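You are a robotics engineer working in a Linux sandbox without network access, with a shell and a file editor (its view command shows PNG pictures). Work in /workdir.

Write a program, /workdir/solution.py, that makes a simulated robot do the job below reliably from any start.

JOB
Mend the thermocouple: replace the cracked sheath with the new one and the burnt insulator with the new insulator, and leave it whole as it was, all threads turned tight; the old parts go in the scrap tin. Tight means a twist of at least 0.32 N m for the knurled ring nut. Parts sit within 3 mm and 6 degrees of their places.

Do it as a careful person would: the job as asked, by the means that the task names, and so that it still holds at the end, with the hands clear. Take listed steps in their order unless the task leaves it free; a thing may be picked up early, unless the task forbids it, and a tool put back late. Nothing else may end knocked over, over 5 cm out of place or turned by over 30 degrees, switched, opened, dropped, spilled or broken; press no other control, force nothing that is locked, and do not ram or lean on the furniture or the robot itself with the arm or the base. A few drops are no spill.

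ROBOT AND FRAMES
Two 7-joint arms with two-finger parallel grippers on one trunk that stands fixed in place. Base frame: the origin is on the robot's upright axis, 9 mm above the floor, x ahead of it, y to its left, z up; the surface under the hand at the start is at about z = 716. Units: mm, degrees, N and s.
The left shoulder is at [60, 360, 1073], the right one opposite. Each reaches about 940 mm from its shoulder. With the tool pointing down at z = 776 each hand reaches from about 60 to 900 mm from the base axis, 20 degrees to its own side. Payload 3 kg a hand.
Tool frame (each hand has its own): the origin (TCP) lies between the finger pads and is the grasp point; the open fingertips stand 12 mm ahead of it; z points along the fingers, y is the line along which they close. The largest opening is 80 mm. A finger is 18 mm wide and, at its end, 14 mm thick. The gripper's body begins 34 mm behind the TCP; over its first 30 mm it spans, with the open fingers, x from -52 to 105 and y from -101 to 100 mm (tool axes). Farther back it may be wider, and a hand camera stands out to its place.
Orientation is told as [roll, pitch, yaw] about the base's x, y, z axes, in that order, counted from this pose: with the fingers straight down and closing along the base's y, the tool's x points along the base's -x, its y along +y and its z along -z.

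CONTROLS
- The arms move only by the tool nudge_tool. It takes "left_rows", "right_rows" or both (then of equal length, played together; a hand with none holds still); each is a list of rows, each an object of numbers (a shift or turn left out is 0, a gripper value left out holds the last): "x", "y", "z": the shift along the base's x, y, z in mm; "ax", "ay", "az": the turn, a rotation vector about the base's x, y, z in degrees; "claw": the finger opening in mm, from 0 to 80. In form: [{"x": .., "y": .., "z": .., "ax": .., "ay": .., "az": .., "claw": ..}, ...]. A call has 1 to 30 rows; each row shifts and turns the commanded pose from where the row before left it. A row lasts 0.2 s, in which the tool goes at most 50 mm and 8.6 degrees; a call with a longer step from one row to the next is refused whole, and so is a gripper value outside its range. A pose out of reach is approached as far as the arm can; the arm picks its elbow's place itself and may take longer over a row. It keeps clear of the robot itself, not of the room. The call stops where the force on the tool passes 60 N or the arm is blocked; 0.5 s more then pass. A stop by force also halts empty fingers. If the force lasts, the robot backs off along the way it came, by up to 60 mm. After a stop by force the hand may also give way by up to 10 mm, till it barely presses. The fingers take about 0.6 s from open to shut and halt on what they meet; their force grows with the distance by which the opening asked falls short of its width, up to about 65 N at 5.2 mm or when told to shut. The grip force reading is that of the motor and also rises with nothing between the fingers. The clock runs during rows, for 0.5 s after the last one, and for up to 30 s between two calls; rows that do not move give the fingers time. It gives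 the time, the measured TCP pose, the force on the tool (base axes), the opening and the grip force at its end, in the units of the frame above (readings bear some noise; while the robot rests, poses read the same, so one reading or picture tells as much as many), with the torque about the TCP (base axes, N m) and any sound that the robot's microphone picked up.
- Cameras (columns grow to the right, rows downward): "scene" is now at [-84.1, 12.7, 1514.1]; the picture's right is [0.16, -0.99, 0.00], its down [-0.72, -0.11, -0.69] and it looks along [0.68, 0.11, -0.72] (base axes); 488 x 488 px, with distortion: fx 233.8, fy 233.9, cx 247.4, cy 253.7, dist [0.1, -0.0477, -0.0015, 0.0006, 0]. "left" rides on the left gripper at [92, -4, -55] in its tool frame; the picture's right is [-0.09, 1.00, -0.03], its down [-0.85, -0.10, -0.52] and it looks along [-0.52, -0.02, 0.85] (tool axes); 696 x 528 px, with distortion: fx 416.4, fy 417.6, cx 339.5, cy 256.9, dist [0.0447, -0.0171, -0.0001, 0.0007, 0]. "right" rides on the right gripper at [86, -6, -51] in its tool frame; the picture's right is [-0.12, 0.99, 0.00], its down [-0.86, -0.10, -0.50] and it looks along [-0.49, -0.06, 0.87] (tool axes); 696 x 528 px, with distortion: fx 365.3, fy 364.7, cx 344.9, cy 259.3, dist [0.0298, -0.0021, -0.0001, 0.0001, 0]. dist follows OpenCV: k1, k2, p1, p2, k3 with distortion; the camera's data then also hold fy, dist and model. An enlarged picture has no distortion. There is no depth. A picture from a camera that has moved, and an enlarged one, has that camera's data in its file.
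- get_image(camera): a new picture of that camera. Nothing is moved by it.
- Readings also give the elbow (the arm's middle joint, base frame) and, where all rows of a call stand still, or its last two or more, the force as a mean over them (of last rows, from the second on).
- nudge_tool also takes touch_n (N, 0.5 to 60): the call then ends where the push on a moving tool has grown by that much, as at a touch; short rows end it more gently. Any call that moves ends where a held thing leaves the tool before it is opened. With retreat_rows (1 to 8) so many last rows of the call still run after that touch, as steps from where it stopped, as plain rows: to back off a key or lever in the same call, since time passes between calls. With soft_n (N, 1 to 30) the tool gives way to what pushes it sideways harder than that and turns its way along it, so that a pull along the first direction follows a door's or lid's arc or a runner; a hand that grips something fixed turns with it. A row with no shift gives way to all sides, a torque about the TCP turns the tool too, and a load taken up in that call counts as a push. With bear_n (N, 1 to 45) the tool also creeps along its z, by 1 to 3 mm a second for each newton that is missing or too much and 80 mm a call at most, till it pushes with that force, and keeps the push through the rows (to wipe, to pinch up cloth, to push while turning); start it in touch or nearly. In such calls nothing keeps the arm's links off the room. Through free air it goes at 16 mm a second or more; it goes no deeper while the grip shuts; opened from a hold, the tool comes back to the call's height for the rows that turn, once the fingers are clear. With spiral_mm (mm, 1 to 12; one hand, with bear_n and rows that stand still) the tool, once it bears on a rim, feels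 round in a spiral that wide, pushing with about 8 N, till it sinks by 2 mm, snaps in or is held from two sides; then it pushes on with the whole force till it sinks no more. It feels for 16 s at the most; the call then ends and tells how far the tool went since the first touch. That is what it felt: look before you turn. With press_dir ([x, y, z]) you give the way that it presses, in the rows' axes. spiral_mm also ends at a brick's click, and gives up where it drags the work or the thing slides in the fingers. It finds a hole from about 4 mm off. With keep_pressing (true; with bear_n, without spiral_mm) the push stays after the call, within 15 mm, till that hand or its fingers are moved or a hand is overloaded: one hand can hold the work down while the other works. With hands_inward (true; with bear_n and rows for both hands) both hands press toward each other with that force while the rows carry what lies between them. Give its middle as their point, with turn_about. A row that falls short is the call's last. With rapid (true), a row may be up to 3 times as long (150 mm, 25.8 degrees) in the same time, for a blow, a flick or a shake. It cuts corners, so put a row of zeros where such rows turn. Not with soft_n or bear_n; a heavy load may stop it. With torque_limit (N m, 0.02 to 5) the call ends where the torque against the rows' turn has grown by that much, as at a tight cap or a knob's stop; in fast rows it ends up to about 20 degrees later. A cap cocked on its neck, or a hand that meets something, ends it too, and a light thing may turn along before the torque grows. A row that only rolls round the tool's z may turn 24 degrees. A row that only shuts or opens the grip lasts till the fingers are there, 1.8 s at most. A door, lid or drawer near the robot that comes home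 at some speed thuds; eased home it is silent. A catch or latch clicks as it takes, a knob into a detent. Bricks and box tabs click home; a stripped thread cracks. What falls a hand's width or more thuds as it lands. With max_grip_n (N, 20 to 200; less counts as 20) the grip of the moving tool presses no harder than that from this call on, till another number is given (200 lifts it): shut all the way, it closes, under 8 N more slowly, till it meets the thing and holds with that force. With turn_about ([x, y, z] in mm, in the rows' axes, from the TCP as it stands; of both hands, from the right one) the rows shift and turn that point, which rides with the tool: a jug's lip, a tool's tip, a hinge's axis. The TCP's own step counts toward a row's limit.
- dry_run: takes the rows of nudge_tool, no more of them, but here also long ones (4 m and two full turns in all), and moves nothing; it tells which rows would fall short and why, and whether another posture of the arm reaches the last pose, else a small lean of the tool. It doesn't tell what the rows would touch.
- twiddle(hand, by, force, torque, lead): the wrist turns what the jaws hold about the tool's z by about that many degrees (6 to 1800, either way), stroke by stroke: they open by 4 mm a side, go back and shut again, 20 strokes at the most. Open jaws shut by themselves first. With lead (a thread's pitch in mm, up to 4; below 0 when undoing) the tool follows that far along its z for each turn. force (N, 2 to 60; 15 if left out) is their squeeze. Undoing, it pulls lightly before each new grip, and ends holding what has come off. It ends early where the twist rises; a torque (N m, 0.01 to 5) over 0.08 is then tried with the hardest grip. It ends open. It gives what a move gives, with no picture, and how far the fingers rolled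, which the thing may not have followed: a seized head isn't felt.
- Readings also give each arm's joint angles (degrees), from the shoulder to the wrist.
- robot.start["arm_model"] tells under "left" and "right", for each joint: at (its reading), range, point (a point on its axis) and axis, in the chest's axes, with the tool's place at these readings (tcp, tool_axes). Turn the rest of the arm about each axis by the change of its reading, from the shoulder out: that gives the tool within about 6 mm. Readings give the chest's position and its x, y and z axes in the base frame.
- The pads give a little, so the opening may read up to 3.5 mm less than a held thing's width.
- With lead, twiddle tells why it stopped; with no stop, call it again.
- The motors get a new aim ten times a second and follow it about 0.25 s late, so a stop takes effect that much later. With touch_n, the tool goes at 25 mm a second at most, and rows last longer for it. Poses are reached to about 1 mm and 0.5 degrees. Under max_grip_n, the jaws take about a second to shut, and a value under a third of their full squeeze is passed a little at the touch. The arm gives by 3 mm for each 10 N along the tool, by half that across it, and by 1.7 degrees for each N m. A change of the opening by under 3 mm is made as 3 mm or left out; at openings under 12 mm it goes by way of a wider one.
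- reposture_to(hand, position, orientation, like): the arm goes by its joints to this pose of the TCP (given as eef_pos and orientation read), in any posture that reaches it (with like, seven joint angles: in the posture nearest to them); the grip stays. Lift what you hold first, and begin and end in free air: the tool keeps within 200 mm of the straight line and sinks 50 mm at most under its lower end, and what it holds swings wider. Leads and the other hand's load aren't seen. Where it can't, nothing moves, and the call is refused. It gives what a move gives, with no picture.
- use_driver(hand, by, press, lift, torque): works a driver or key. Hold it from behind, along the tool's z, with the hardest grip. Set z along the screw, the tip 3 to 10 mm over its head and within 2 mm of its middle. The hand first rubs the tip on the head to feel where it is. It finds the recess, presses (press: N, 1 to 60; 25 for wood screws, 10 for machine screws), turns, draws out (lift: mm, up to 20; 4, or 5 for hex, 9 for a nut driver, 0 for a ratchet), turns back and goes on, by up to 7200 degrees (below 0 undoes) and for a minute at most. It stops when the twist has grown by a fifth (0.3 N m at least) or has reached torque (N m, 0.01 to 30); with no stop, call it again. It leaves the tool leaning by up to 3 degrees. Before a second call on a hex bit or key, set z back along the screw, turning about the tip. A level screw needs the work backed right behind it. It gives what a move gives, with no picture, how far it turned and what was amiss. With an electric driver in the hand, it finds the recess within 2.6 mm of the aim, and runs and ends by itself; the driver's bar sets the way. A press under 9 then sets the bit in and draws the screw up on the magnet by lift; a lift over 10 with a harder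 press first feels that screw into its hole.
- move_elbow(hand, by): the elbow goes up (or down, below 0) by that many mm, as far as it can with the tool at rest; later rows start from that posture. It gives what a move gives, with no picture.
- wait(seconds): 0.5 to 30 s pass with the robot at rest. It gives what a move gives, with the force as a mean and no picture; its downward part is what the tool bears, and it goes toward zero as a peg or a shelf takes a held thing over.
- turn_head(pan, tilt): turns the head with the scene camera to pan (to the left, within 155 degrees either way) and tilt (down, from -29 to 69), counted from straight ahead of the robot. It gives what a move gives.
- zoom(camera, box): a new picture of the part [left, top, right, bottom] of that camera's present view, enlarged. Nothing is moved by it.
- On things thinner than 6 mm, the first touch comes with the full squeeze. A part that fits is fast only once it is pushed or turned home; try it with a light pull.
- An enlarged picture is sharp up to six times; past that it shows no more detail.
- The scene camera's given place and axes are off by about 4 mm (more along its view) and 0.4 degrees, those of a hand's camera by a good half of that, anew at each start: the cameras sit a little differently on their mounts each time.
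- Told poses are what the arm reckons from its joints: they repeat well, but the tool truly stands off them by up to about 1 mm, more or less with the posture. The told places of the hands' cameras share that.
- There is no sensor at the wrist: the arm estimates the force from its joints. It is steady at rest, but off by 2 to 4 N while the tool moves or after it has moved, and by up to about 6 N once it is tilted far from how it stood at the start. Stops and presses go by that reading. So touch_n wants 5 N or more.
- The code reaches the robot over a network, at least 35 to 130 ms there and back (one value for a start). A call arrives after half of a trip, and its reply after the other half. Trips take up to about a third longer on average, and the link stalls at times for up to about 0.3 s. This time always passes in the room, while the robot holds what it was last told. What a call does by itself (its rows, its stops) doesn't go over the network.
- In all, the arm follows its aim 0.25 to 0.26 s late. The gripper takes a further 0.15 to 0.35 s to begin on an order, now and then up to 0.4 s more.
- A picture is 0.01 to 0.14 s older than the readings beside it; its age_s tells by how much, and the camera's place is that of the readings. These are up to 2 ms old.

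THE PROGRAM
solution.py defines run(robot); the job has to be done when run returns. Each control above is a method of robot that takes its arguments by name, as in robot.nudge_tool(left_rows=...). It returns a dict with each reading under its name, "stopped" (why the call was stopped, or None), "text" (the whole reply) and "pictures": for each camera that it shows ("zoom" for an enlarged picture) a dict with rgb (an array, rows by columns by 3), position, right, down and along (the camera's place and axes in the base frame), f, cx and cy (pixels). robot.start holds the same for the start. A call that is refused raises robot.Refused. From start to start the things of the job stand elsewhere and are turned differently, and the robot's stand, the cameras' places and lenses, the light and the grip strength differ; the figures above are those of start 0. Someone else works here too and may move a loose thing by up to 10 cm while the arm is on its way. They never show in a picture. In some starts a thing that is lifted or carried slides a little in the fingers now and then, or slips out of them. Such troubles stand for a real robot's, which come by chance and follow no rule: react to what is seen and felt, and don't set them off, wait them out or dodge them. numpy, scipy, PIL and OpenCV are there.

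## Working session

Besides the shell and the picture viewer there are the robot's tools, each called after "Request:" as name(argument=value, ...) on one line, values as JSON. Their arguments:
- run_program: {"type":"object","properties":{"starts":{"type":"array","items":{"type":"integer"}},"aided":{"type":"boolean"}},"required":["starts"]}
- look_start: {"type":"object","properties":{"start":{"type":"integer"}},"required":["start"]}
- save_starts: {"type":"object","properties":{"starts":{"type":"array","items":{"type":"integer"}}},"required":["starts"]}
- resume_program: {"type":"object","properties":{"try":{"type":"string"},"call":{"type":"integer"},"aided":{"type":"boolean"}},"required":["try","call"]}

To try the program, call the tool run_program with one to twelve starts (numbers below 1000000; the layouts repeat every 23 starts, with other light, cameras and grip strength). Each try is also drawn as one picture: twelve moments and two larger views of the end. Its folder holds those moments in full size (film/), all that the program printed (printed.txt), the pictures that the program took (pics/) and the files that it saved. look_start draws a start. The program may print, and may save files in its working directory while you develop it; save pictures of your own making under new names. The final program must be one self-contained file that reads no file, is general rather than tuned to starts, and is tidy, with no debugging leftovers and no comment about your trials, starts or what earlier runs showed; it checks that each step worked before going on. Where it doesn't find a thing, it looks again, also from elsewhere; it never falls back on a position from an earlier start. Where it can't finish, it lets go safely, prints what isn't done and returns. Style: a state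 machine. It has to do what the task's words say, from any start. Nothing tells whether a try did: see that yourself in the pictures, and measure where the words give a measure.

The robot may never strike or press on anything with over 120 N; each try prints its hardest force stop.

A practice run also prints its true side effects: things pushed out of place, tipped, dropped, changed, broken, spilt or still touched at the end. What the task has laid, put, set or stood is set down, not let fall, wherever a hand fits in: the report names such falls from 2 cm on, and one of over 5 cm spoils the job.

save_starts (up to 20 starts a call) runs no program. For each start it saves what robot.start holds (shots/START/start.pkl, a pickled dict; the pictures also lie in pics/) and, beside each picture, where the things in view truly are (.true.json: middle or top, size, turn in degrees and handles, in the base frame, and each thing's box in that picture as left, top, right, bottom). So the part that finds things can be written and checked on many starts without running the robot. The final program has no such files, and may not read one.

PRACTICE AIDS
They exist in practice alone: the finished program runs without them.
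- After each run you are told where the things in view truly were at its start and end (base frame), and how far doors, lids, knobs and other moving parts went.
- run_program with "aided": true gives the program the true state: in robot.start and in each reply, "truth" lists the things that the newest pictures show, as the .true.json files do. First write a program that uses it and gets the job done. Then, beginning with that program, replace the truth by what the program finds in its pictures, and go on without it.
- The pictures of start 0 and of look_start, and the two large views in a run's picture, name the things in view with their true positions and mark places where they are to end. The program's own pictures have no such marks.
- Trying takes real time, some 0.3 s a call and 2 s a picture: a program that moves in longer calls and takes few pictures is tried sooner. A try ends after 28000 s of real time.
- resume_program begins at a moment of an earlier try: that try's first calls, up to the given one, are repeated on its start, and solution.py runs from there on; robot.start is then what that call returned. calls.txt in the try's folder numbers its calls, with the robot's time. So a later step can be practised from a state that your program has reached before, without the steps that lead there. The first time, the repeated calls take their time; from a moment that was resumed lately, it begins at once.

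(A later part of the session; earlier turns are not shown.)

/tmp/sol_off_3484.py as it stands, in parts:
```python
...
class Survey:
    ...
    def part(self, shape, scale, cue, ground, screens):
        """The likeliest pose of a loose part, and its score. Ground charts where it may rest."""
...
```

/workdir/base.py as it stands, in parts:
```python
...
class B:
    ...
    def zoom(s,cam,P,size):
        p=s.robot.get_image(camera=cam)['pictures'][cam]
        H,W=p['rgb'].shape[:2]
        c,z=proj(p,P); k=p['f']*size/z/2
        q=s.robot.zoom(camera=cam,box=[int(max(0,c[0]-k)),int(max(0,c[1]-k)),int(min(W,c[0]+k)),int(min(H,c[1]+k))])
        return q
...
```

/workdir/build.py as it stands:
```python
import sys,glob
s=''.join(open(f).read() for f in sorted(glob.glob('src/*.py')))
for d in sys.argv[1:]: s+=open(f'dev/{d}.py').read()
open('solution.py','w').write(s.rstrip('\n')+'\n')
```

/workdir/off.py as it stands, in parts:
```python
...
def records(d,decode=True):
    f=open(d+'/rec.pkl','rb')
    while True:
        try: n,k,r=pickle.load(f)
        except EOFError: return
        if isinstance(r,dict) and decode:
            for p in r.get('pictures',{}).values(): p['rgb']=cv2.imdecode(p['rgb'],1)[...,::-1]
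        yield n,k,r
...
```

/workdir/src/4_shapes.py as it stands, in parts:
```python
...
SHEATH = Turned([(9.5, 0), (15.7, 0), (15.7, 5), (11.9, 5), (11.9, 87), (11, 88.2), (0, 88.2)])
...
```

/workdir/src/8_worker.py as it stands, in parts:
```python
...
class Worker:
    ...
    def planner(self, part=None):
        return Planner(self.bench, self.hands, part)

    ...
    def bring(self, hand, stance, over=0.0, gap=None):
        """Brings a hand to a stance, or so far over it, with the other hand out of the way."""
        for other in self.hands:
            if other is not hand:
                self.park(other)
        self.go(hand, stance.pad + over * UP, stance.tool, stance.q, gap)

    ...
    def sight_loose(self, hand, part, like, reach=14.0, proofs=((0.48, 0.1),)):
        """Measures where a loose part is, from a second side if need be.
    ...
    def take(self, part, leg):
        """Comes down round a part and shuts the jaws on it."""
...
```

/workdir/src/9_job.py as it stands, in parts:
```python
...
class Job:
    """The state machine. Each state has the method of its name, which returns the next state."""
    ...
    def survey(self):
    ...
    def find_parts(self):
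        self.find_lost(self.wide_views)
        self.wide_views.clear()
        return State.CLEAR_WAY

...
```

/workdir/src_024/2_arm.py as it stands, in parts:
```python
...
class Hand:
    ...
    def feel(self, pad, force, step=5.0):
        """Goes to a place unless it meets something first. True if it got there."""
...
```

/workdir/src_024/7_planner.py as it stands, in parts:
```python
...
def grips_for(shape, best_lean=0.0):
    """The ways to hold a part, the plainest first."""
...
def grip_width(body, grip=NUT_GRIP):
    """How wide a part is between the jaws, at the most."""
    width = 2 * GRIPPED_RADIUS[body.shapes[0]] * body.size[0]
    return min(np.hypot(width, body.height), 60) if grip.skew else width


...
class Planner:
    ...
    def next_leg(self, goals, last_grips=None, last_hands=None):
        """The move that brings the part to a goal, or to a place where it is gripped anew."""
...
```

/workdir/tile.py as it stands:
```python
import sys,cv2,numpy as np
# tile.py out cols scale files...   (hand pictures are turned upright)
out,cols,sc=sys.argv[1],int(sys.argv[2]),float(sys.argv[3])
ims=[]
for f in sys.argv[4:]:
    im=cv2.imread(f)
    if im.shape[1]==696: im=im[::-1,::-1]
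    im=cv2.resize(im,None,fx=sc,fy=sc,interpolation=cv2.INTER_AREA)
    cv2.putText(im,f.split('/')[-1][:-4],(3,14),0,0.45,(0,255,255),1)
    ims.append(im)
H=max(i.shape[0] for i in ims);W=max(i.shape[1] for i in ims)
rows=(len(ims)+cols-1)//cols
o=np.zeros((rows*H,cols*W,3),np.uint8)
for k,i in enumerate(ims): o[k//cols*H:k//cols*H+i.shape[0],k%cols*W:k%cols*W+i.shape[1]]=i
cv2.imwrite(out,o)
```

View /workdir/v/t.jpg

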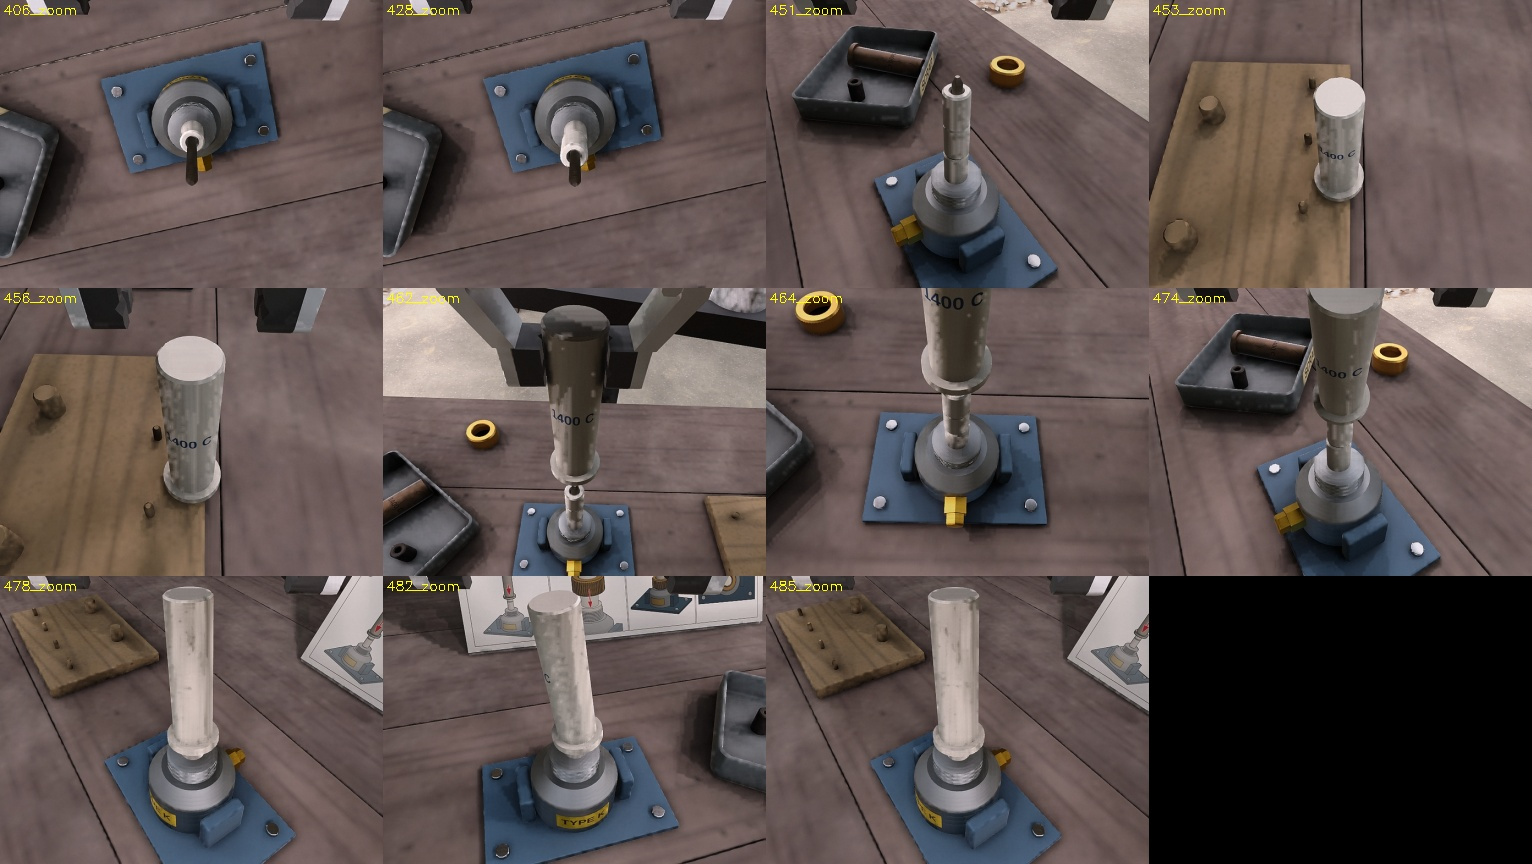

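```bash
cd /workdir && sed -n 395,436p runs/026_start312/calls.txt | tr '\n' ';'; echo; cat runs/026_start312/pics/474_zoom.json; echo; cat runs/026_start312/pics/464_zoom.json; ls runs/026_start312/pics | grep -v png | sed -n 45,60p; grep -n zoom runs/026_start312/calls.txt | sed -n 34,42p
```

```text
395 763.7 s nudge_tool;396 764.7 s nudge_tool;397 765.9 s nudge_tool;398 770.4 s nudge_tool;399 771.6 s move_elbow;400 772.8 s nudge_tool;401 772.9 s zoom;402 777.3 s nudge_tool;403 777.4 s zoom;404 780.1 s nudge_tool;405 781.3 s nudge_tool;406 781.4 s zoom;407 783.7 s nudge_tool;408 785.3 s nudge_tool;409 786.3 s nudge_tool;410 791.1 s nudge_tool;411 791.2 s zoom;412 792.4 s nudge_tool;413 792.5 s zoom;414 793.6 s nudge_tool;415 794.6 s nudge_tool;416 797.6 s nudge_tool;417 801.0 s nudge_tool;418 802.0 s nudge_tool;419 803.0 s nudge_tool;420 804.2 s nudge_tool;421 808.0 s nudge_tool;422 809.4 s nudge_tool;423 809.5 s zoom;424 816.4 s nudge_tool;425 817.6 s nudge_tool;426 818.7 s move_elbow;427 818.8 s zoom;428 819.7 s nudge_tool;429 820.5 s nudge_tool;430 824.4 s nudge_tool;431 824.5 s zoom;432 828.6 s nudge_tool;433 828.7 s zoom;434 835.1 s nudge_tool;435 836.5 s move_elbow;436 839.5 s nudge_tool;
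{"position": [825.2, 237.8, 949.8], "right": [0.9606, -0.2767, -0.0254], "down": [-0.1618, -0.6316, 0.7583], "along": [-0.2259, -0.7243, -0.6514], "f": 578.1, "cx": 330.7, "cy": 313.4, "age_s": 0.045}
{"position": [873.7, 134.2, 999.4], "right": [0.2504, -0.9676, -0.0314], "down": [-0.7907, -0.2232, 0.5701], "along": [-0.5586, -0.1179, -0.821], "f": 616.3, "cx": 322.8, "cy": 390.8, "age_s": 0.029}451_zoom.json
453_zoom.json
456_zoom.json
462_zoom.json
464_zoom.json
474_zoom.json
478_zoom.json
482_zoom.json
485_zoom.json
490_right.json
492_right.json
494_right.json
498_left.json
500_left.json
502_left.json
506_right.json
403:403 777.4 s zoom
406:406 781.4 s zoom
411:411 791.2 s zoom
413:413 792.5 s zoom
423:423 809.5 s zoom
427:427 818.8 s zoom
431:431 824.5 s zoom
433:433 828.7 s zoom
468:468 915.8 s zoom
```

```bash
cd /workdir && cat > dev/probe.py <<'E'

def run(robot):
    np.set_printoptions(precision=1, suppress=True, linewidth=200)
    def say(tag, r):
        print(tag, r['left_eef_pos'], r['left_orientation'], 'F', r['left_wrist_force'], 'gap', r['left_finger_gap'], r.get('stopped'))
    def pic():
        r = robot.zoom(camera='left', box=[110, 160, 590, 524])
        print('   ', [(t['name'], t.get('centre'), t.get('size')) for t in r.get('truth') or [] if t['name'] == 'sheath'])
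    say('start', robot.start); pic()
    for tag, rows in (('up1.5', [{'z': 1.5}, {}]), ('open', [{'claw': 38.0}]), ('up20', [{'z': 10}, {'z': 10}, {}]), ('up20', [{'z': 10}, {'z': 10}, {}]), ('up20', [{'z': 10}, {'z': 10}, {}])):
        say(tag, robot.nudge_tool(left_rows=rows)); pic()
E
python build.py probe
```

```text
(no output)
```

Request:
resume_program(try="026_start312", call=417, aided=true)

```text
start 312: the program ran to its end; ended at 807 s after 11 calls; force stops 0; side effects: probe sheath is still touched; picture: runs/027_start312/film.png
truly, at the start (base frame, mm): insulator middle [751.0, 233.0, 740.0], turned 13.0 degrees; sheath middle [679.0, 360.0, 786.0], turned -172.0 degrees; knurled ring nut middle [791.0, 111.0, 785.0], turned -76.0 degrees; cracked sheath middle [791.0, 111.0, 829.0], turned -76.0 degrees; scrap tin top [834.0, -98.0, 732.0], turned -112.0 degrees
truly, at the end (base frame, mm): insulator middle [792.0, 111.0, 796.0], turned 10.0 degrees; sheath middle [791.0, 115.0, 888.0], turned 98.0 degrees; knurled ring nut middle [681.0, -66.0, 738.0], turned 171.0 degrees; cracked sheath middle [820.0, -108.0, 745.0], turned 59.0 degrees; scrap tin top [834.0, -98.0, 732.0], turned -112.0 degrees; scrap tin middle [834.0, -98.0, 743.0], turned -112.0 degrees; peg board middle [732.0, 371.0, 743.0], turned -76.0 degrees; leaflet middle [1115.0, 60.0, 857.0], turned -77.0 degrees
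start [794.8, 109.8, 863.7] [-0.1, -0.4, -164.8] F [-0.7, -0.4, 5.6] gap 23.7 None
    [('sheath', [793.0, 110.0, 829.0], [32.0, 30.0, 90.0])]
up1.5 [794.6, 109.6, 863.7] [-0.1, -0.4, -164.8] F [1.9, 0.0, 3.6] gap 23.7 None
    [('sheath', [793.0, 110.0, 829.0], [32.0, 30.0, 90.0])]
open [794.3, 107.2, 863.9] [-0.1, -0.4, -164.9] F [1.0, -4.2, 1.9] gap 37.3 None
    [('sheath', [792.0, 111.0, 830.0], [32.0, 30.0, 90.0])]
up20 [794.2, 108.3, 881.5] [-0.1, -0.5, -164.8] F [-1.7, -3.8, -1.0] gap 37.4 None
    [('sheath', [791.0, 112.0, 848.0], [32.0, 30.0, 90.0])]
up20 [793.9, 109.8, 901.8] [-0.1, -0.5, -164.8] F [-0.4, -0.6, 0.0] gap 37.6 None
    [('sheath', [791.0, 114.0, 868.0], [32.0, 30.0, 90.0])]
up20 [793.9, 109.8, 921.3] [-0.1, -0.5, -164.8] F [0.4, -0.5, -3.4] gap 37.6 None
    [('sheath', [791.0, 115.0, 888.0], [32.0, 30.0, 90.0])]
```

```bash
cd /workdir && python tile.py v/t.jpg 3 0.72 $(ls runs/027_start312/pics/*zoom.png | tail -6)
```

```text
(no output)
```

View /workdir/v/t.jpg

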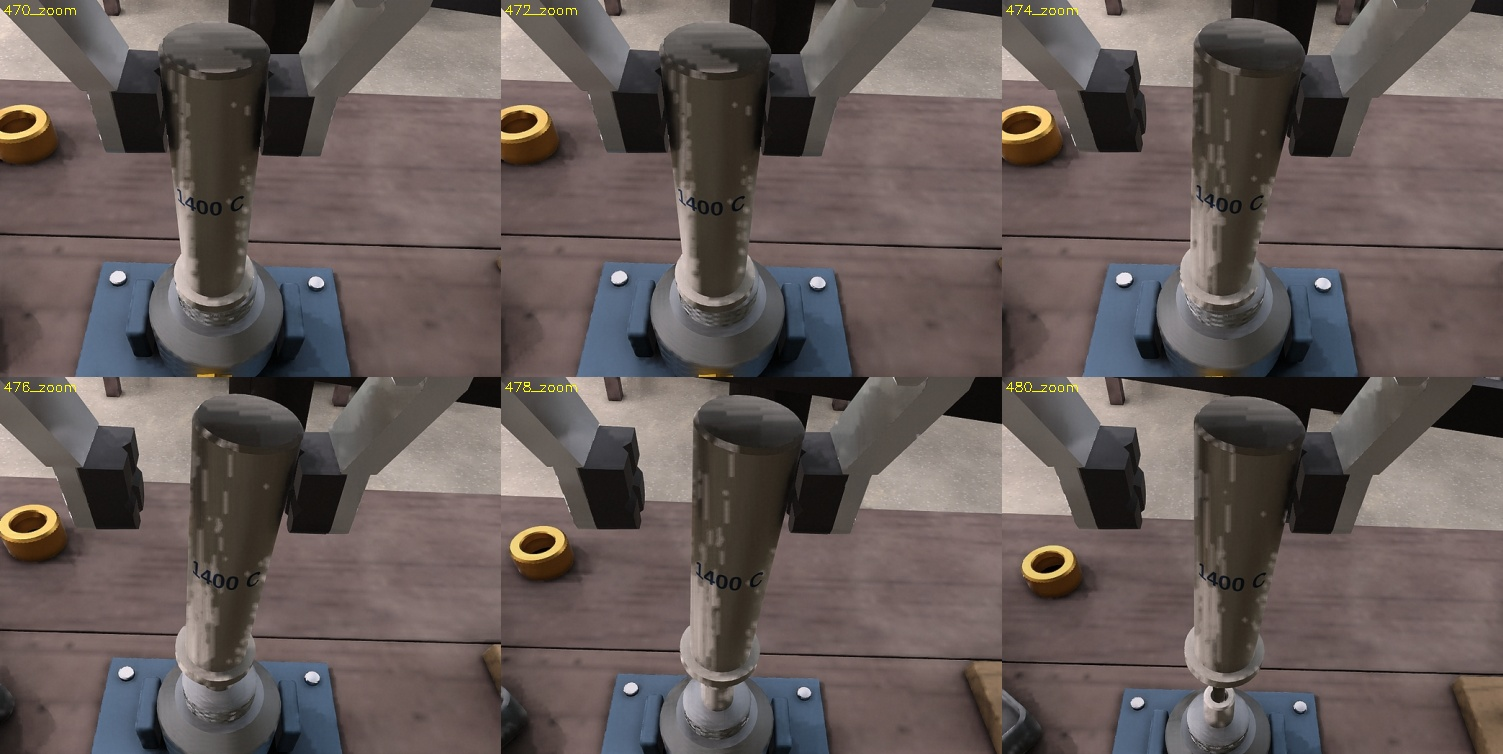

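```bash
cd /workdir; cat > mkprobe.py <<'E'
import sys,subprocess
open('dev/probe.py','w').write('''

def run(robot):
    np.set_printoptions(precision=1, suppress=True, linewidth=200)
    def say(tag, r):
        z = robot.zoom(camera='left', box=[110, 160, 590, 524])
        print(tag, r['left_eef_pos'], 'F', r['left_wrist_force'], 'gap', r['left_finger_gap'], r['left_finger_force'], (r.get('stopped') or '')[:30], [(t.get('centre'), t.get('size')) for t in z.get('truth') or [] if t['name'] == 'sheath'])
    say('start', robot.start)
    U = ([{'z': 10}, {'z': 10}, {}], {})
    for rows, opt in (%s):
        say(str(rows[0]), robot.nudge_tool(left_rows=rows, **opt))
''' % sys.argv[1])
subprocess.run(['python','build.py','probe'])
E
python mkprobe.py "([{'claw':38}],{}), ([{'claw':44}],{}), ([{'claw':50}],{}), ([{'claw':56}],{}), ([{'claw':64}],{}), U"
```

```text
(no output)
```

Request:
resume_program(try="026_start312", call=417, aided=true)

```text
start 312: the program ran to its end; ended at 812 s after 13 calls; force stops 0; side effects: probe sheath is still touched; probe sleeve does not stay where it was left; probe sleeve does not stay where it was left; probe sheath does not stay where it was left; picture: runs/028_start312/film.png
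truly, at the start (base frame, mm): insulator middle [751.0, 233.0, 740.0], turned 13.0 degrees; sheath middle [679.0, 360.0, 786.0], turned -172.0 degrees; knurled ring nut middle [791.0, 111.0, 785.0], turned -76.0 degrees; cracked sheath middle [791.0, 111.0, 829.0], turned -76.0 degrees; scrap tin top [834.0, -98.0, 732.0], turned -112.0 degrees
truly, at the end (base frame, mm): insulator middle [792.0, 110.0, 797.0], turned 5.0 degrees; sheath middle [791.0, 112.0, 848.0], turned 98.0 degrees; knurled ring nut middle [681.0, -66.0, 738.0], turned 171.0 degrees; cracked sheath middle [820.0, -108.0, 745.0], turned 59.0 degrees; burnt insulator middle [859.0, -62.0, 743.0], turned -61.0 degrees; scrap tin top [834.0, -98.0, 732.0], turned -112.0 degrees; scrap tin middle [834.0, -98.0, 743.0], turned -112.0 degrees; peg board middle [732.0, 371.0, 743.0], turned -76.0 degrees; leaflet middle [1115.0, 60.0, 857.0], turned -77.0 degrees
start [794.8, 109.8, 863.7] F [-0.7, -0.4, 5.6] gap 23.7 62.6  [([793.0, 110.0, 829.0], [32.0, 30.0, 90.0])]
{'claw': 38} [794.2, 107.4, 863.9] F [1.7, -6.7, -0.5] gap 37.1 0.0  [([792.0, 111.0, 830.0], [32.0, 30.0, 90.0])]
{'claw': 44} [794.2, 103.9, 864.3] F [3.7, -8.8, -0.9] gap 43.8 0.0  [([791.0, 111.0, 831.0], [32.0, 30.0, 90.0])]
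{'claw': 50} [794.7, 100.9, 864.4] F [3.1, -5.7, 1.5] gap 49.9 0.1  [([791.0, 111.0, 831.0], [32.0, 30.0, 90.0])]
{'claw': 56} [795.4, 98.1, 864.8] F [4.0, -6.0, 0.0] gap 55.8 0.1  [([791.0, 111.0, 831.0], [32.0, 30.0, 90.0])]
{'claw': 64} [796.2, 94.4, 865.2] F [5.3, -8.4, -0.4] gap 63.5 0.1  [([791.0, 111.0, 832.0], [32.0, 30.0, 90.0])]
{'z': 10} [795.1, 96.9, 881.4] F [14.0, -27.0, -3.2] gap 62.1 0.0  [([791.0, 112.0, 848.0], [32.0, 30.0, 90.0])]
```

```bash
cd /workdir && python mkprobe.py "([{'claw':32}],{}), ([{'z':-2}]*4+[{}],{'touch_n':25}), ([{'claw':38}],{}), ([{'z':4}]*4+[{}],{}), ([{'z':-4}]*2+[{}],{'touch_n':8}), ([{'claw':0}],{'max_grip_n':20}), ([{'claw':38}],{}), U"
```

```text
(no output)
```

Request:
resume_program(try="026_start312", call=417, aided=true)

```text
start 312: the program ran to its end; ended at 815 s after 17 calls; force stops 0; side effects: probe sheath is still touched; picture: runs/029_start312/film.png
truly, at the start (base frame, mm): insulator middle [751.0, 233.0, 740.0], turned 13.0 degrees; sheath middle [679.0, 360.0, 786.0], turned -172.0 degrees; knurled ring nut middle [791.0, 111.0, 785.0], turned -76.0 degrees; cracked sheath middle [791.0, 111.0, 829.0], turned -76.0 degrees; scrap tin top [834.0, -98.0, 732.0], turned -112.0 degrees
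truly, at the end (base frame, mm): insulator middle [792.0, 110.0, 796.0], turned 10.0 degrees; sheath middle [791.0, 112.0, 847.0], turned 98.0 degrees; knurled ring nut middle [681.0, -66.0, 738.0], turned 171.0 degrees; cracked sheath middle [820.0, -108.0, 745.0], turned 59.0 degrees; burnt insulator middle [859.0, -62.0, 743.0], turned -61.0 degrees; scrap tin top [834.0, -98.0, 732.0], turned -112.0 degrees; scrap tin middle [834.0, -98.0, 743.0], turned -112.0 degrees; peg board middle [732.0, 371.0, 743.0], turned -76.0 degrees; leaflet middle [1115.0, 60.0, 857.0], turned -77.0 degrees
start [794.8, 109.8, 863.7] F [-0.7, -0.4, 5.6] gap 23.7 62.6  [([793.0, 110.0, 829.0], [32.0, 30.0, 90.0])]
{'claw': 32} [794.5, 109.4, 863.9] F [-0.3, -4.5, -0.9] gap 31.4 0.0  [([792.0, 111.0, 830.0], [32.0, 30.0, 90.0])]
{'z': -2} [795.3, 108.7, 863.8] F [-1.9, -3.5, 15.2] gap 31.5 0.1  [([793.0, 111.0, 830.0], [32.0, 30.0, 90.0])]
{'claw': 38} [795.1, 107.0, 863.7] F [-2.2, -5.4, -1.2] gap 37.3 0.0  [([792.0, 111.0, 830.0], [32.0, 30.0, 90.0])]
{'z': 4} [794.3, 107.6, 867.9] F [0.9, -5.6, -1.6] gap 37.1 0.0  [([792.0, 112.0, 834.0], [32.0, 30.0, 90.0])]
{'z': -4} [794.3, 107.5, 863.8] F [0.5, -4.0, 3.7] gap 37.1 0.2  [([792.0, 111.0, 830.0], [32.0, 30.0, 90.0])]
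{'claw': 0} [794.6, 110.5, 863.8] F [-2.1, -0.5, 7.1] gap 23.7 19.0  [([793.0, 110.0, 830.0], [32.0, 30.0, 90.0])]
{'claw': 38} [793.9, 107.4, 864.0] F [1.6, -6.6, -2.6] gap 37.1 0.1  [([791.0, 111.0, 830.0], [32.0, 30.0, 90.0])]
{'z': 10} [794.2, 109.1, 880.3] F [-0.5, -3.7, -0.4] gap 37.4 0.1  [([791.0, 112.0, 847.0], [32.0, 30.0, 90.0])]
```

```bash
cd /workdir && python mkprobe.py "([{'claw':34}],{}), ([{'z':-2}]*5+[{}],{}), ([{'z':-2}]*2+[{}],{}), ([{'z':-2}]*2+[{}],{}), ([{'z':5}]*4+[{}],{}), ([{'z':4}]*2+[{}],{}), ([{'z':-4}]*2+[{}],{}), ([{'x':-3,'y':-0.8}]*2+[{}],{}), ([{'x':-3,'y':-0.8}]*2+[{}],{}), ([{'x':-3,'y':-0.8}]*2+[{}],{'touch_n':25}), U"
```

```text
(no output)
```

Request:
resume_program(try="026_start312", call=417, aided=true)

```text
start 312: the program ran to its end; ended at 817 s after 23 calls; force stops 0; side effects: probe sheath is still touched; picture: runs/030_start312/film.png
truly, at the start (base frame, mm): insulator middle [751.0, 233.0, 740.0], turned 13.0 degrees; sheath middle [679.0, 360.0, 786.0], turned -172.0 degrees; knurled ring nut middle [791.0, 111.0, 785.0], turned -76.0 degrees; cracked sheath middle [791.0, 111.0, 829.0], turned -76.0 degrees; scrap tin top [834.0, -98.0, 732.0], turned -112.0 degrees
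truly, at the end (base frame, mm): insulator middle [792.0, 110.0, 798.0], turned -3.0 degrees; sheath middle [790.0, 111.0, 850.0], turned 98.0 degrees; knurled ring nut middle [681.0, -66.0, 738.0], turned 171.0 degrees; cracked sheath middle [820.0, -108.0, 745.0], turned 59.0 degrees; burnt insulator middle [859.0, -62.0, 743.0], turned -61.0 degrees; scrap tin top [834.0, -98.0, 732.0], turned -112.0 degrees; scrap tin middle [834.0, -98.0, 743.0], turned -112.0 degrees; peg board middle [732.0, 371.0, 743.0], turned -76.0 degrees; leaflet middle [1115.0, 60.0, 857.0], turned -77.0 degrees
start [794.8, 109.8, 863.7] F [-0.7, -0.4, 5.6] gap 23.7 62.6  [([793.0, 110.0, 829.0], [32.0, 30.0, 90.0])]
{'claw': 34} [794.3, 108.6, 863.9] F [0.5, -4.8, -0.3] gap 33.4 0.0  [([792.0, 111.0, 830.0], [32.0, 30.0, 90.0])]
{'z': -2} [795.3, 107.9, 863.7] F [-2.8, -3.5, 19.2] gap 33.4 0.1  [([792.0, 111.0, 830.0], [32.0, 30.0, 90.0])]
{'z': -2} [795.9, 107.2, 863.5] F [-4.3, -3.2, 23.1] gap 33.4 0.0  [([793.0, 111.0, 830.0], [32.0, 30.0, 90.0])]
{'z': -2} [796.0, 107.2, 863.5] F [-4.0, -3.2, 28.3] gap 33.4 0.0  [([793.0, 111.0, 830.0], [32.0, 30.0, 90.0])]
{'z': 5} [794.2, 108.9, 863.9] F [-0.3, -2.6, 0.7] gap 33.4 0.0  [([792.0, 112.0, 830.0], [32.0, 30.0, 90.0])]
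{'z': 4} [793.8, 109.7, 869.8] F [-0.3, -3.2, -0.5] gap 33.4 0.1  [([791.0, 112.0, 836.0], [32.0, 30.0, 90.0])]
{'z': -4} [793.7, 109.1, 863.5] F [0.3, -1.2, 2.7] gap 33.4 0.1  [([792.0, 111.0, 830.0], [32.0, 30.0, 90.0])]
{'x': -3, 'y': -0.8} [792.1, 108.2, 863.8] F [11.0, -3.8, 0.9] gap 33.1 0.0  [([790.0, 111.0, 830.0], [32.0, 30.0, 90.0])]
{'x': -3, 'y': -0.8} [791.3, 108.1, 864.1] F [33.3, -5.2, -4.6] gap 32.5 0.1  [([790.0, 111.0, 830.0], [32.0, 30.0, 90.0])]
{'x': -3, 'y': -0.8} [790.9, 107.9, 864.8] F [50.0, -9.1, -7.7] gap 31.8 0.1  [([790.0, 110.0, 831.0], [32.0, 30.0, 90.0])]
{'z': 10} [789.7, 108.2, 882.5] F [43.7, -7.2, -7.4] gap 32.2 0.0  [([790.0, 111.0, 849.0], [32.0, 30.0, 90.0])]
```

```bash
cd /workdir; python mkprobe.py "([{'claw':0.0}],{}), ([{'claw':38}],{}), U"
```

```text
(no output)
```

Request:
resume_program(try="026_start312", call=407, aided=true)

```text
start 312: the program ran to its end; ended at 788 s after 7 calls; force stops 0; side effects: probe sheath is still touched; picture: runs/031_start312/film.png
truly, at the start (base frame, mm): insulator middle [751.0, 233.0, 740.0], turned 13.0 degrees; sheath middle [679.0, 360.0, 786.0], turned -172.0 degrees; knurled ring nut middle [791.0, 111.0, 785.0], turned -76.0 degrees; cracked sheath middle [791.0, 111.0, 829.0], turned -76.0 degrees; scrap tin top [834.0, -98.0, 732.0], turned -112.0 degrees
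truly, at the end (base frame, mm): insulator middle [792.0, 111.0, 796.0], turned -2.0 degrees; sheath middle [672.0, 358.0, 807.0], turned -172.0 degrees; knurled ring nut middle [681.0, -66.0, 738.0], turned 171.0 degrees; cracked sheath middle [820.0, -108.0, 745.0], turned 59.0 degrees; scrap tin top [834.0, -98.0, 732.0], turned -112.0 degrees; peg board middle [732.0, 371.0, 743.0], turned -76.0 degrees
start [678.3, 360.5, 820.6] F [0.8, -0.4, 0.4] gap 37.6 0.1  [([679.0, 360.0, 786.0], [32.0, 30.0, 90.0])]
{'claw': 0.0} [678.4, 360.5, 820.5] F [0.8, -0.6, 0.3] gap 23.7 63.1  [([678.0, 360.0, 786.0], [32.0, 30.0, 90.0])]
{'claw': 38} [678.2, 360.9, 821.5] F [1.6, -1.0, -1.0] gap 37.6 0.1  [([672.0, 358.0, 787.0], [32.0, 30.0, 90.0])]
{'z': 10} [678.3, 360.7, 840.6] F [-0.4, -0.6, -0.6] gap 37.6 0.0  [([672.0, 358.0, 807.0], [32.0, 30.0, 90.0])]
```

```bash
cd /workdir && python mkprobe.py "([{'claw':0.0}],{'max_grip_n':25}), ([{}],{}), ([{'claw':38}],{}), ([{'z':6},{}],{}), ([{'z':-6},{}],{}), ([{'claw':0.0}],{'max_grip_n':25}), ([{'claw':0.0}],{'max_grip_n':200}), ([{},{}],{}), ([{'claw':38}],{}), U"
```

```text
(no output)
```

Request:
resume_program(try="026_start312", call=407, aided=true)

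```text
start 312: the program ran to its end; ended at 797 s after 21 calls; force stops 0; side effects: the hand isn't clear of probe sheath; picture: runs/032_start312/film.png
truly, at the start (base frame, mm): insulator middle [751.0, 233.0, 740.0], turned 13.0 degrees; sheath middle [679.0, 360.0, 786.0], turned -172.0 degrees; knurled ring nut middle [791.0, 111.0, 785.0], turned -76.0 degrees; cracked sheath middle [791.0, 111.0, 829.0], turned -76.0 degrees; scrap tin top [834.0, -98.0, 732.0], turned -112.0 degrees
truly, at the end (base frame, mm): insulator middle [792.0, 111.0, 796.0], turned -2.0 degrees; sheath middle [679.0, 360.0, 786.0], turned -172.0 degrees; knurled ring nut middle [681.0, -66.0, 738.0], turned 171.0 degrees; cracked sheath middle [820.0, -108.0, 745.0], turned 59.0 degrees; scrap tin top [834.0, -98.0, 732.0], turned -112.0 degrees; peg board middle [732.0, 371.0, 743.0], turned -76.0 degrees
start [678.3, 360.5, 820.6] F [0.8, -0.4, 0.4] gap 37.6 0.1  [([679.0, 360.0, 786.0], [32.0, 30.0, 90.0])]
{'claw': 0.0} [678.3, 360.5, 820.8] F [1.0, -0.5, 0.5] gap 23.8 25.3  [([678.0, 360.0, 786.0], [32.0, 30.0, 90.0])]
{} [678.3, 360.5, 820.8] F [1.0, -0.4, 0.3] gap 23.8 25.2  [([678.0, 360.0, 786.0], [32.0, 30.0, 90.0])]
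{'claw': 38} [678.3, 360.4, 820.8] F [1.0, -0.5, 0.4] gap 37.8 0.0  [([679.0, 360.0, 786.0], [32.0, 30.0, 90.0])]
{'z': 6} [678.1, 360.8, 826.7] F [0.6, -0.9, 0.8] gap 37.8 0.1  [([679.0, 360.0, 786.0], [32.0, 30.0, 90.0])]
{'z': -6} [678.1, 360.8, 821.1] F [1.3, -0.4, -1.0] gap 37.8 0.0  [([679.0, 360.0, 786.0], [32.0, 30.0, 90.0])]
{'claw': 0.0} [678.1, 360.4, 821.1] F [-0.3, 0.5, -1.9] gap 23.8 25.5  [([679.0, 360.0, 786.0], [32.0, 30.0, 90.0])]
{'claw': 0.0} [678.2, 360.4, 821.1] F [-0.2, 0.6, -1.9] gap 23.7 62.7  [([679.0, 360.0, 786.0], [32.0, 30.0, 90.0])]
{} [678.2, 360.4, 821.1] F [-0.2, 0.6, -1.9] gap 23.7 63.1  [([679.0, 360.0, 786.0], [32.0, 30.0, 90.0])]
{'claw': 38} [678.2, 360.5, 821.1] F [-0.3, 0.6, -1.8] gap 37.8 0.1  [([679.0, 360.0, 786.0], [32.0, 30.0, 90.0])]
{'z': 10} [678.1, 360.2, 841.0] F [0.4, -1.1, 1.2] gap 37.8 0.1  [([679.0, 360.0, 786.0], [32.0, 30.0, 90.0])]
```

```bash
cd /workdir; cat > mkloop.py <<'E'
import sys,subprocess
open('dev/probe.py','w').write('''

def run(robot):
    rng = np.random.default_rng(%s)
    at = np.zeros(4)
    for opt, n in %s:
        for k in range(n):
            to = np.round(rng.uniform(-1, 1, 4) * [0.8, 0.8, 2, %s], 1)
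            robot.nudge_tool(left_rows=[dict(zip(('x', 'y', 'z', 'az'), map(float, (to - at) / 2)))] * 2); at = to
            t = robot.nudge_tool(left_rows=[{'claw': 0.0}], max_grip_n=opt)
            if opt < 200: robot.nudge_tool(left_rows=[{'claw': 0.0}], max_grip_n=200)
            robot.nudge_tool(left_rows=[{'claw': 38.0}])
            if k %% 3 == 2:
                z = robot.zoom(camera='left', box=[110, 160, 590, 524])
                c = [t.get('centre') for t in z.get('truth') or [] if t['name'] == 'sheath'][0]
                if np.hypot(c[0] - 678.5, c[1] - 360) > 4:
                    print('CLUNG', opt, k, c); return
        print('free', opt, n)
''' % tuple(sys.argv[1:4]))
subprocess.run(['python','build.py','probe'])
E
python mkloop.py 1 "((25, 90), (200, 90))" 3
```

```text
(no output)
```

Request:
resume_program(try="026_start312", call=407, aided=true)

```text
start 312: the program ran to its end; ended at 1009 s after 182 calls; force stops 0; side effects: probe sheath is still touched; picture: runs/033_start312/film.png
truly, at the start (base frame, mm): insulator middle [751.0, 233.0, 740.0], turned 13.0 degrees; sheath middle [679.0, 360.0, 786.0], turned -172.0 degrees; knurled ring nut middle [791.0, 111.0, 785.0], turned -76.0 degrees; cracked sheath middle [791.0, 111.0, 829.0], turned -76.0 degrees; scrap tin top [834.0, -98.0, 732.0], turned -112.0 degrees
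truly, at the end (base frame, mm): insulator middle [792.0, 111.0, 796.0], turned -2.0 degrees; sheath middle [672.0, 355.0, 786.0], turned 176.0 degrees; knurled ring nut middle [681.0, -66.0, 738.0], turned 171.0 degrees; cracked sheath middle [820.0, -108.0, 745.0], turned 59.0 degrees; scrap tin top [834.0, -98.0, 732.0], turned -112.0 degrees; peg board middle [732.0, 371.0, 743.0], turned -76.0 degrees
CLUNG 25 41 [672.0, 355.0, 786.0]
```

```bash
cd /workdir; grep -h "take(<new sheath" runs/02[145]_*/log.txt | wc -l; cat > e.py <<'E'
from off import *
for d in sorted(glob.glob('runs/02[145]_*')):
    m=0
    for n,k,r in records(d,False):
        if isinstance(r,dict):
            m=max(m,r.get('left_finger_force',0),r.get('right_finger_force',0))
    print(d[5:],round(m),end='; ')
E
./py e.py; cat > dev/cling.py <<'E'

def run(robot):
    job = Job(robot); job.survey(); job.find_parts(); w, part = job.worker, job.new_sheath
    grips = [g for g in grips_for(SHEATH, 0) if -30 < g.lean < 45]
    leg = w.planner(part).next_leg([part.body], grips); w.sight_loose(leg.hand, part, leg.take.tool)
    leg = w.planner(part).next_leg([part.body], grips); h = leg.hand
    W = grip_width(part.body); w.bring(h, leg.take, 40, gap=W + 14); h.feel(leg.take.pad, 8)
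    N = lambda rows, **o: robot.nudge_tool(**{h.side + '_rows': rows}, **o)
    def where():
        z = robot.zoom(camera=h.side, box=[110, 160, 590, 524])
        return np.array([t.get('centre') for t in z.get('truth') or [] if t['name'] == 'sheath'][0])
    r = N([{'claw': W - 3}], max_grip_n=20); g = r[h.side + '_finger_gap']; N([{'claw': W + 14}]); c0 = where()
    print('lean', leg.grip.lean, 'W %.1f gap %.1f' % (W, g))
    modes = dict(B=[(W - 3, 20)], A=[(0, 20)], C=[(W - 3, 20), (0, 200)], H=[(0, 200)])
    rng = np.random.default_rng(1); at = np.zeros(4)
    for name, steps in modes.items():
        for k in range(100):
            to = np.round(rng.uniform(-1, 1, 4) * [0.8, 0.8, 2, 4], 1)
            N([dict(zip(('x', 'y', 'z', 'az'), map(float, to - at)))]); at = to
            for claw, n in steps: r = N([{'claw': float(claw)}], max_grip_n=n)
            N([{'claw': W + 14}])
            if k % 5 == 4:
                d = where() - c0
                if abs(d @ leg.take.tool[:, 1]) > 4 or abs(d[2]) > 4:
                    print('CLUNG', name, k, d, r[h.side + '_finger_force']); return
        print('free', name, r[h.side + '_finger_force'], d, end='; ')
E
python build.py cling
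```

```text
32
021_start11 53; 021_start19 57; 021_start45 40; 021_start48 52; 021_start50 32; 021_start53 59; 021_start59 34; 021_start61 51; 021_start63 55; 021_start65 66; 024_start108 35; 024_start110 40; 024_start111 57; 024_start112 50; 024_start113 43; 024_start118 53; 024_start120 59; 024_start127 56; 024_start141 58; 024_start95 37; 025_start110 40; 025_start200 32; 025_start201 61; 025_start202 65; 025_start203 60; 025_start204 64; 025_start205 54; 025_start206 68; 025_start207 35; 025_start208 64; 
```

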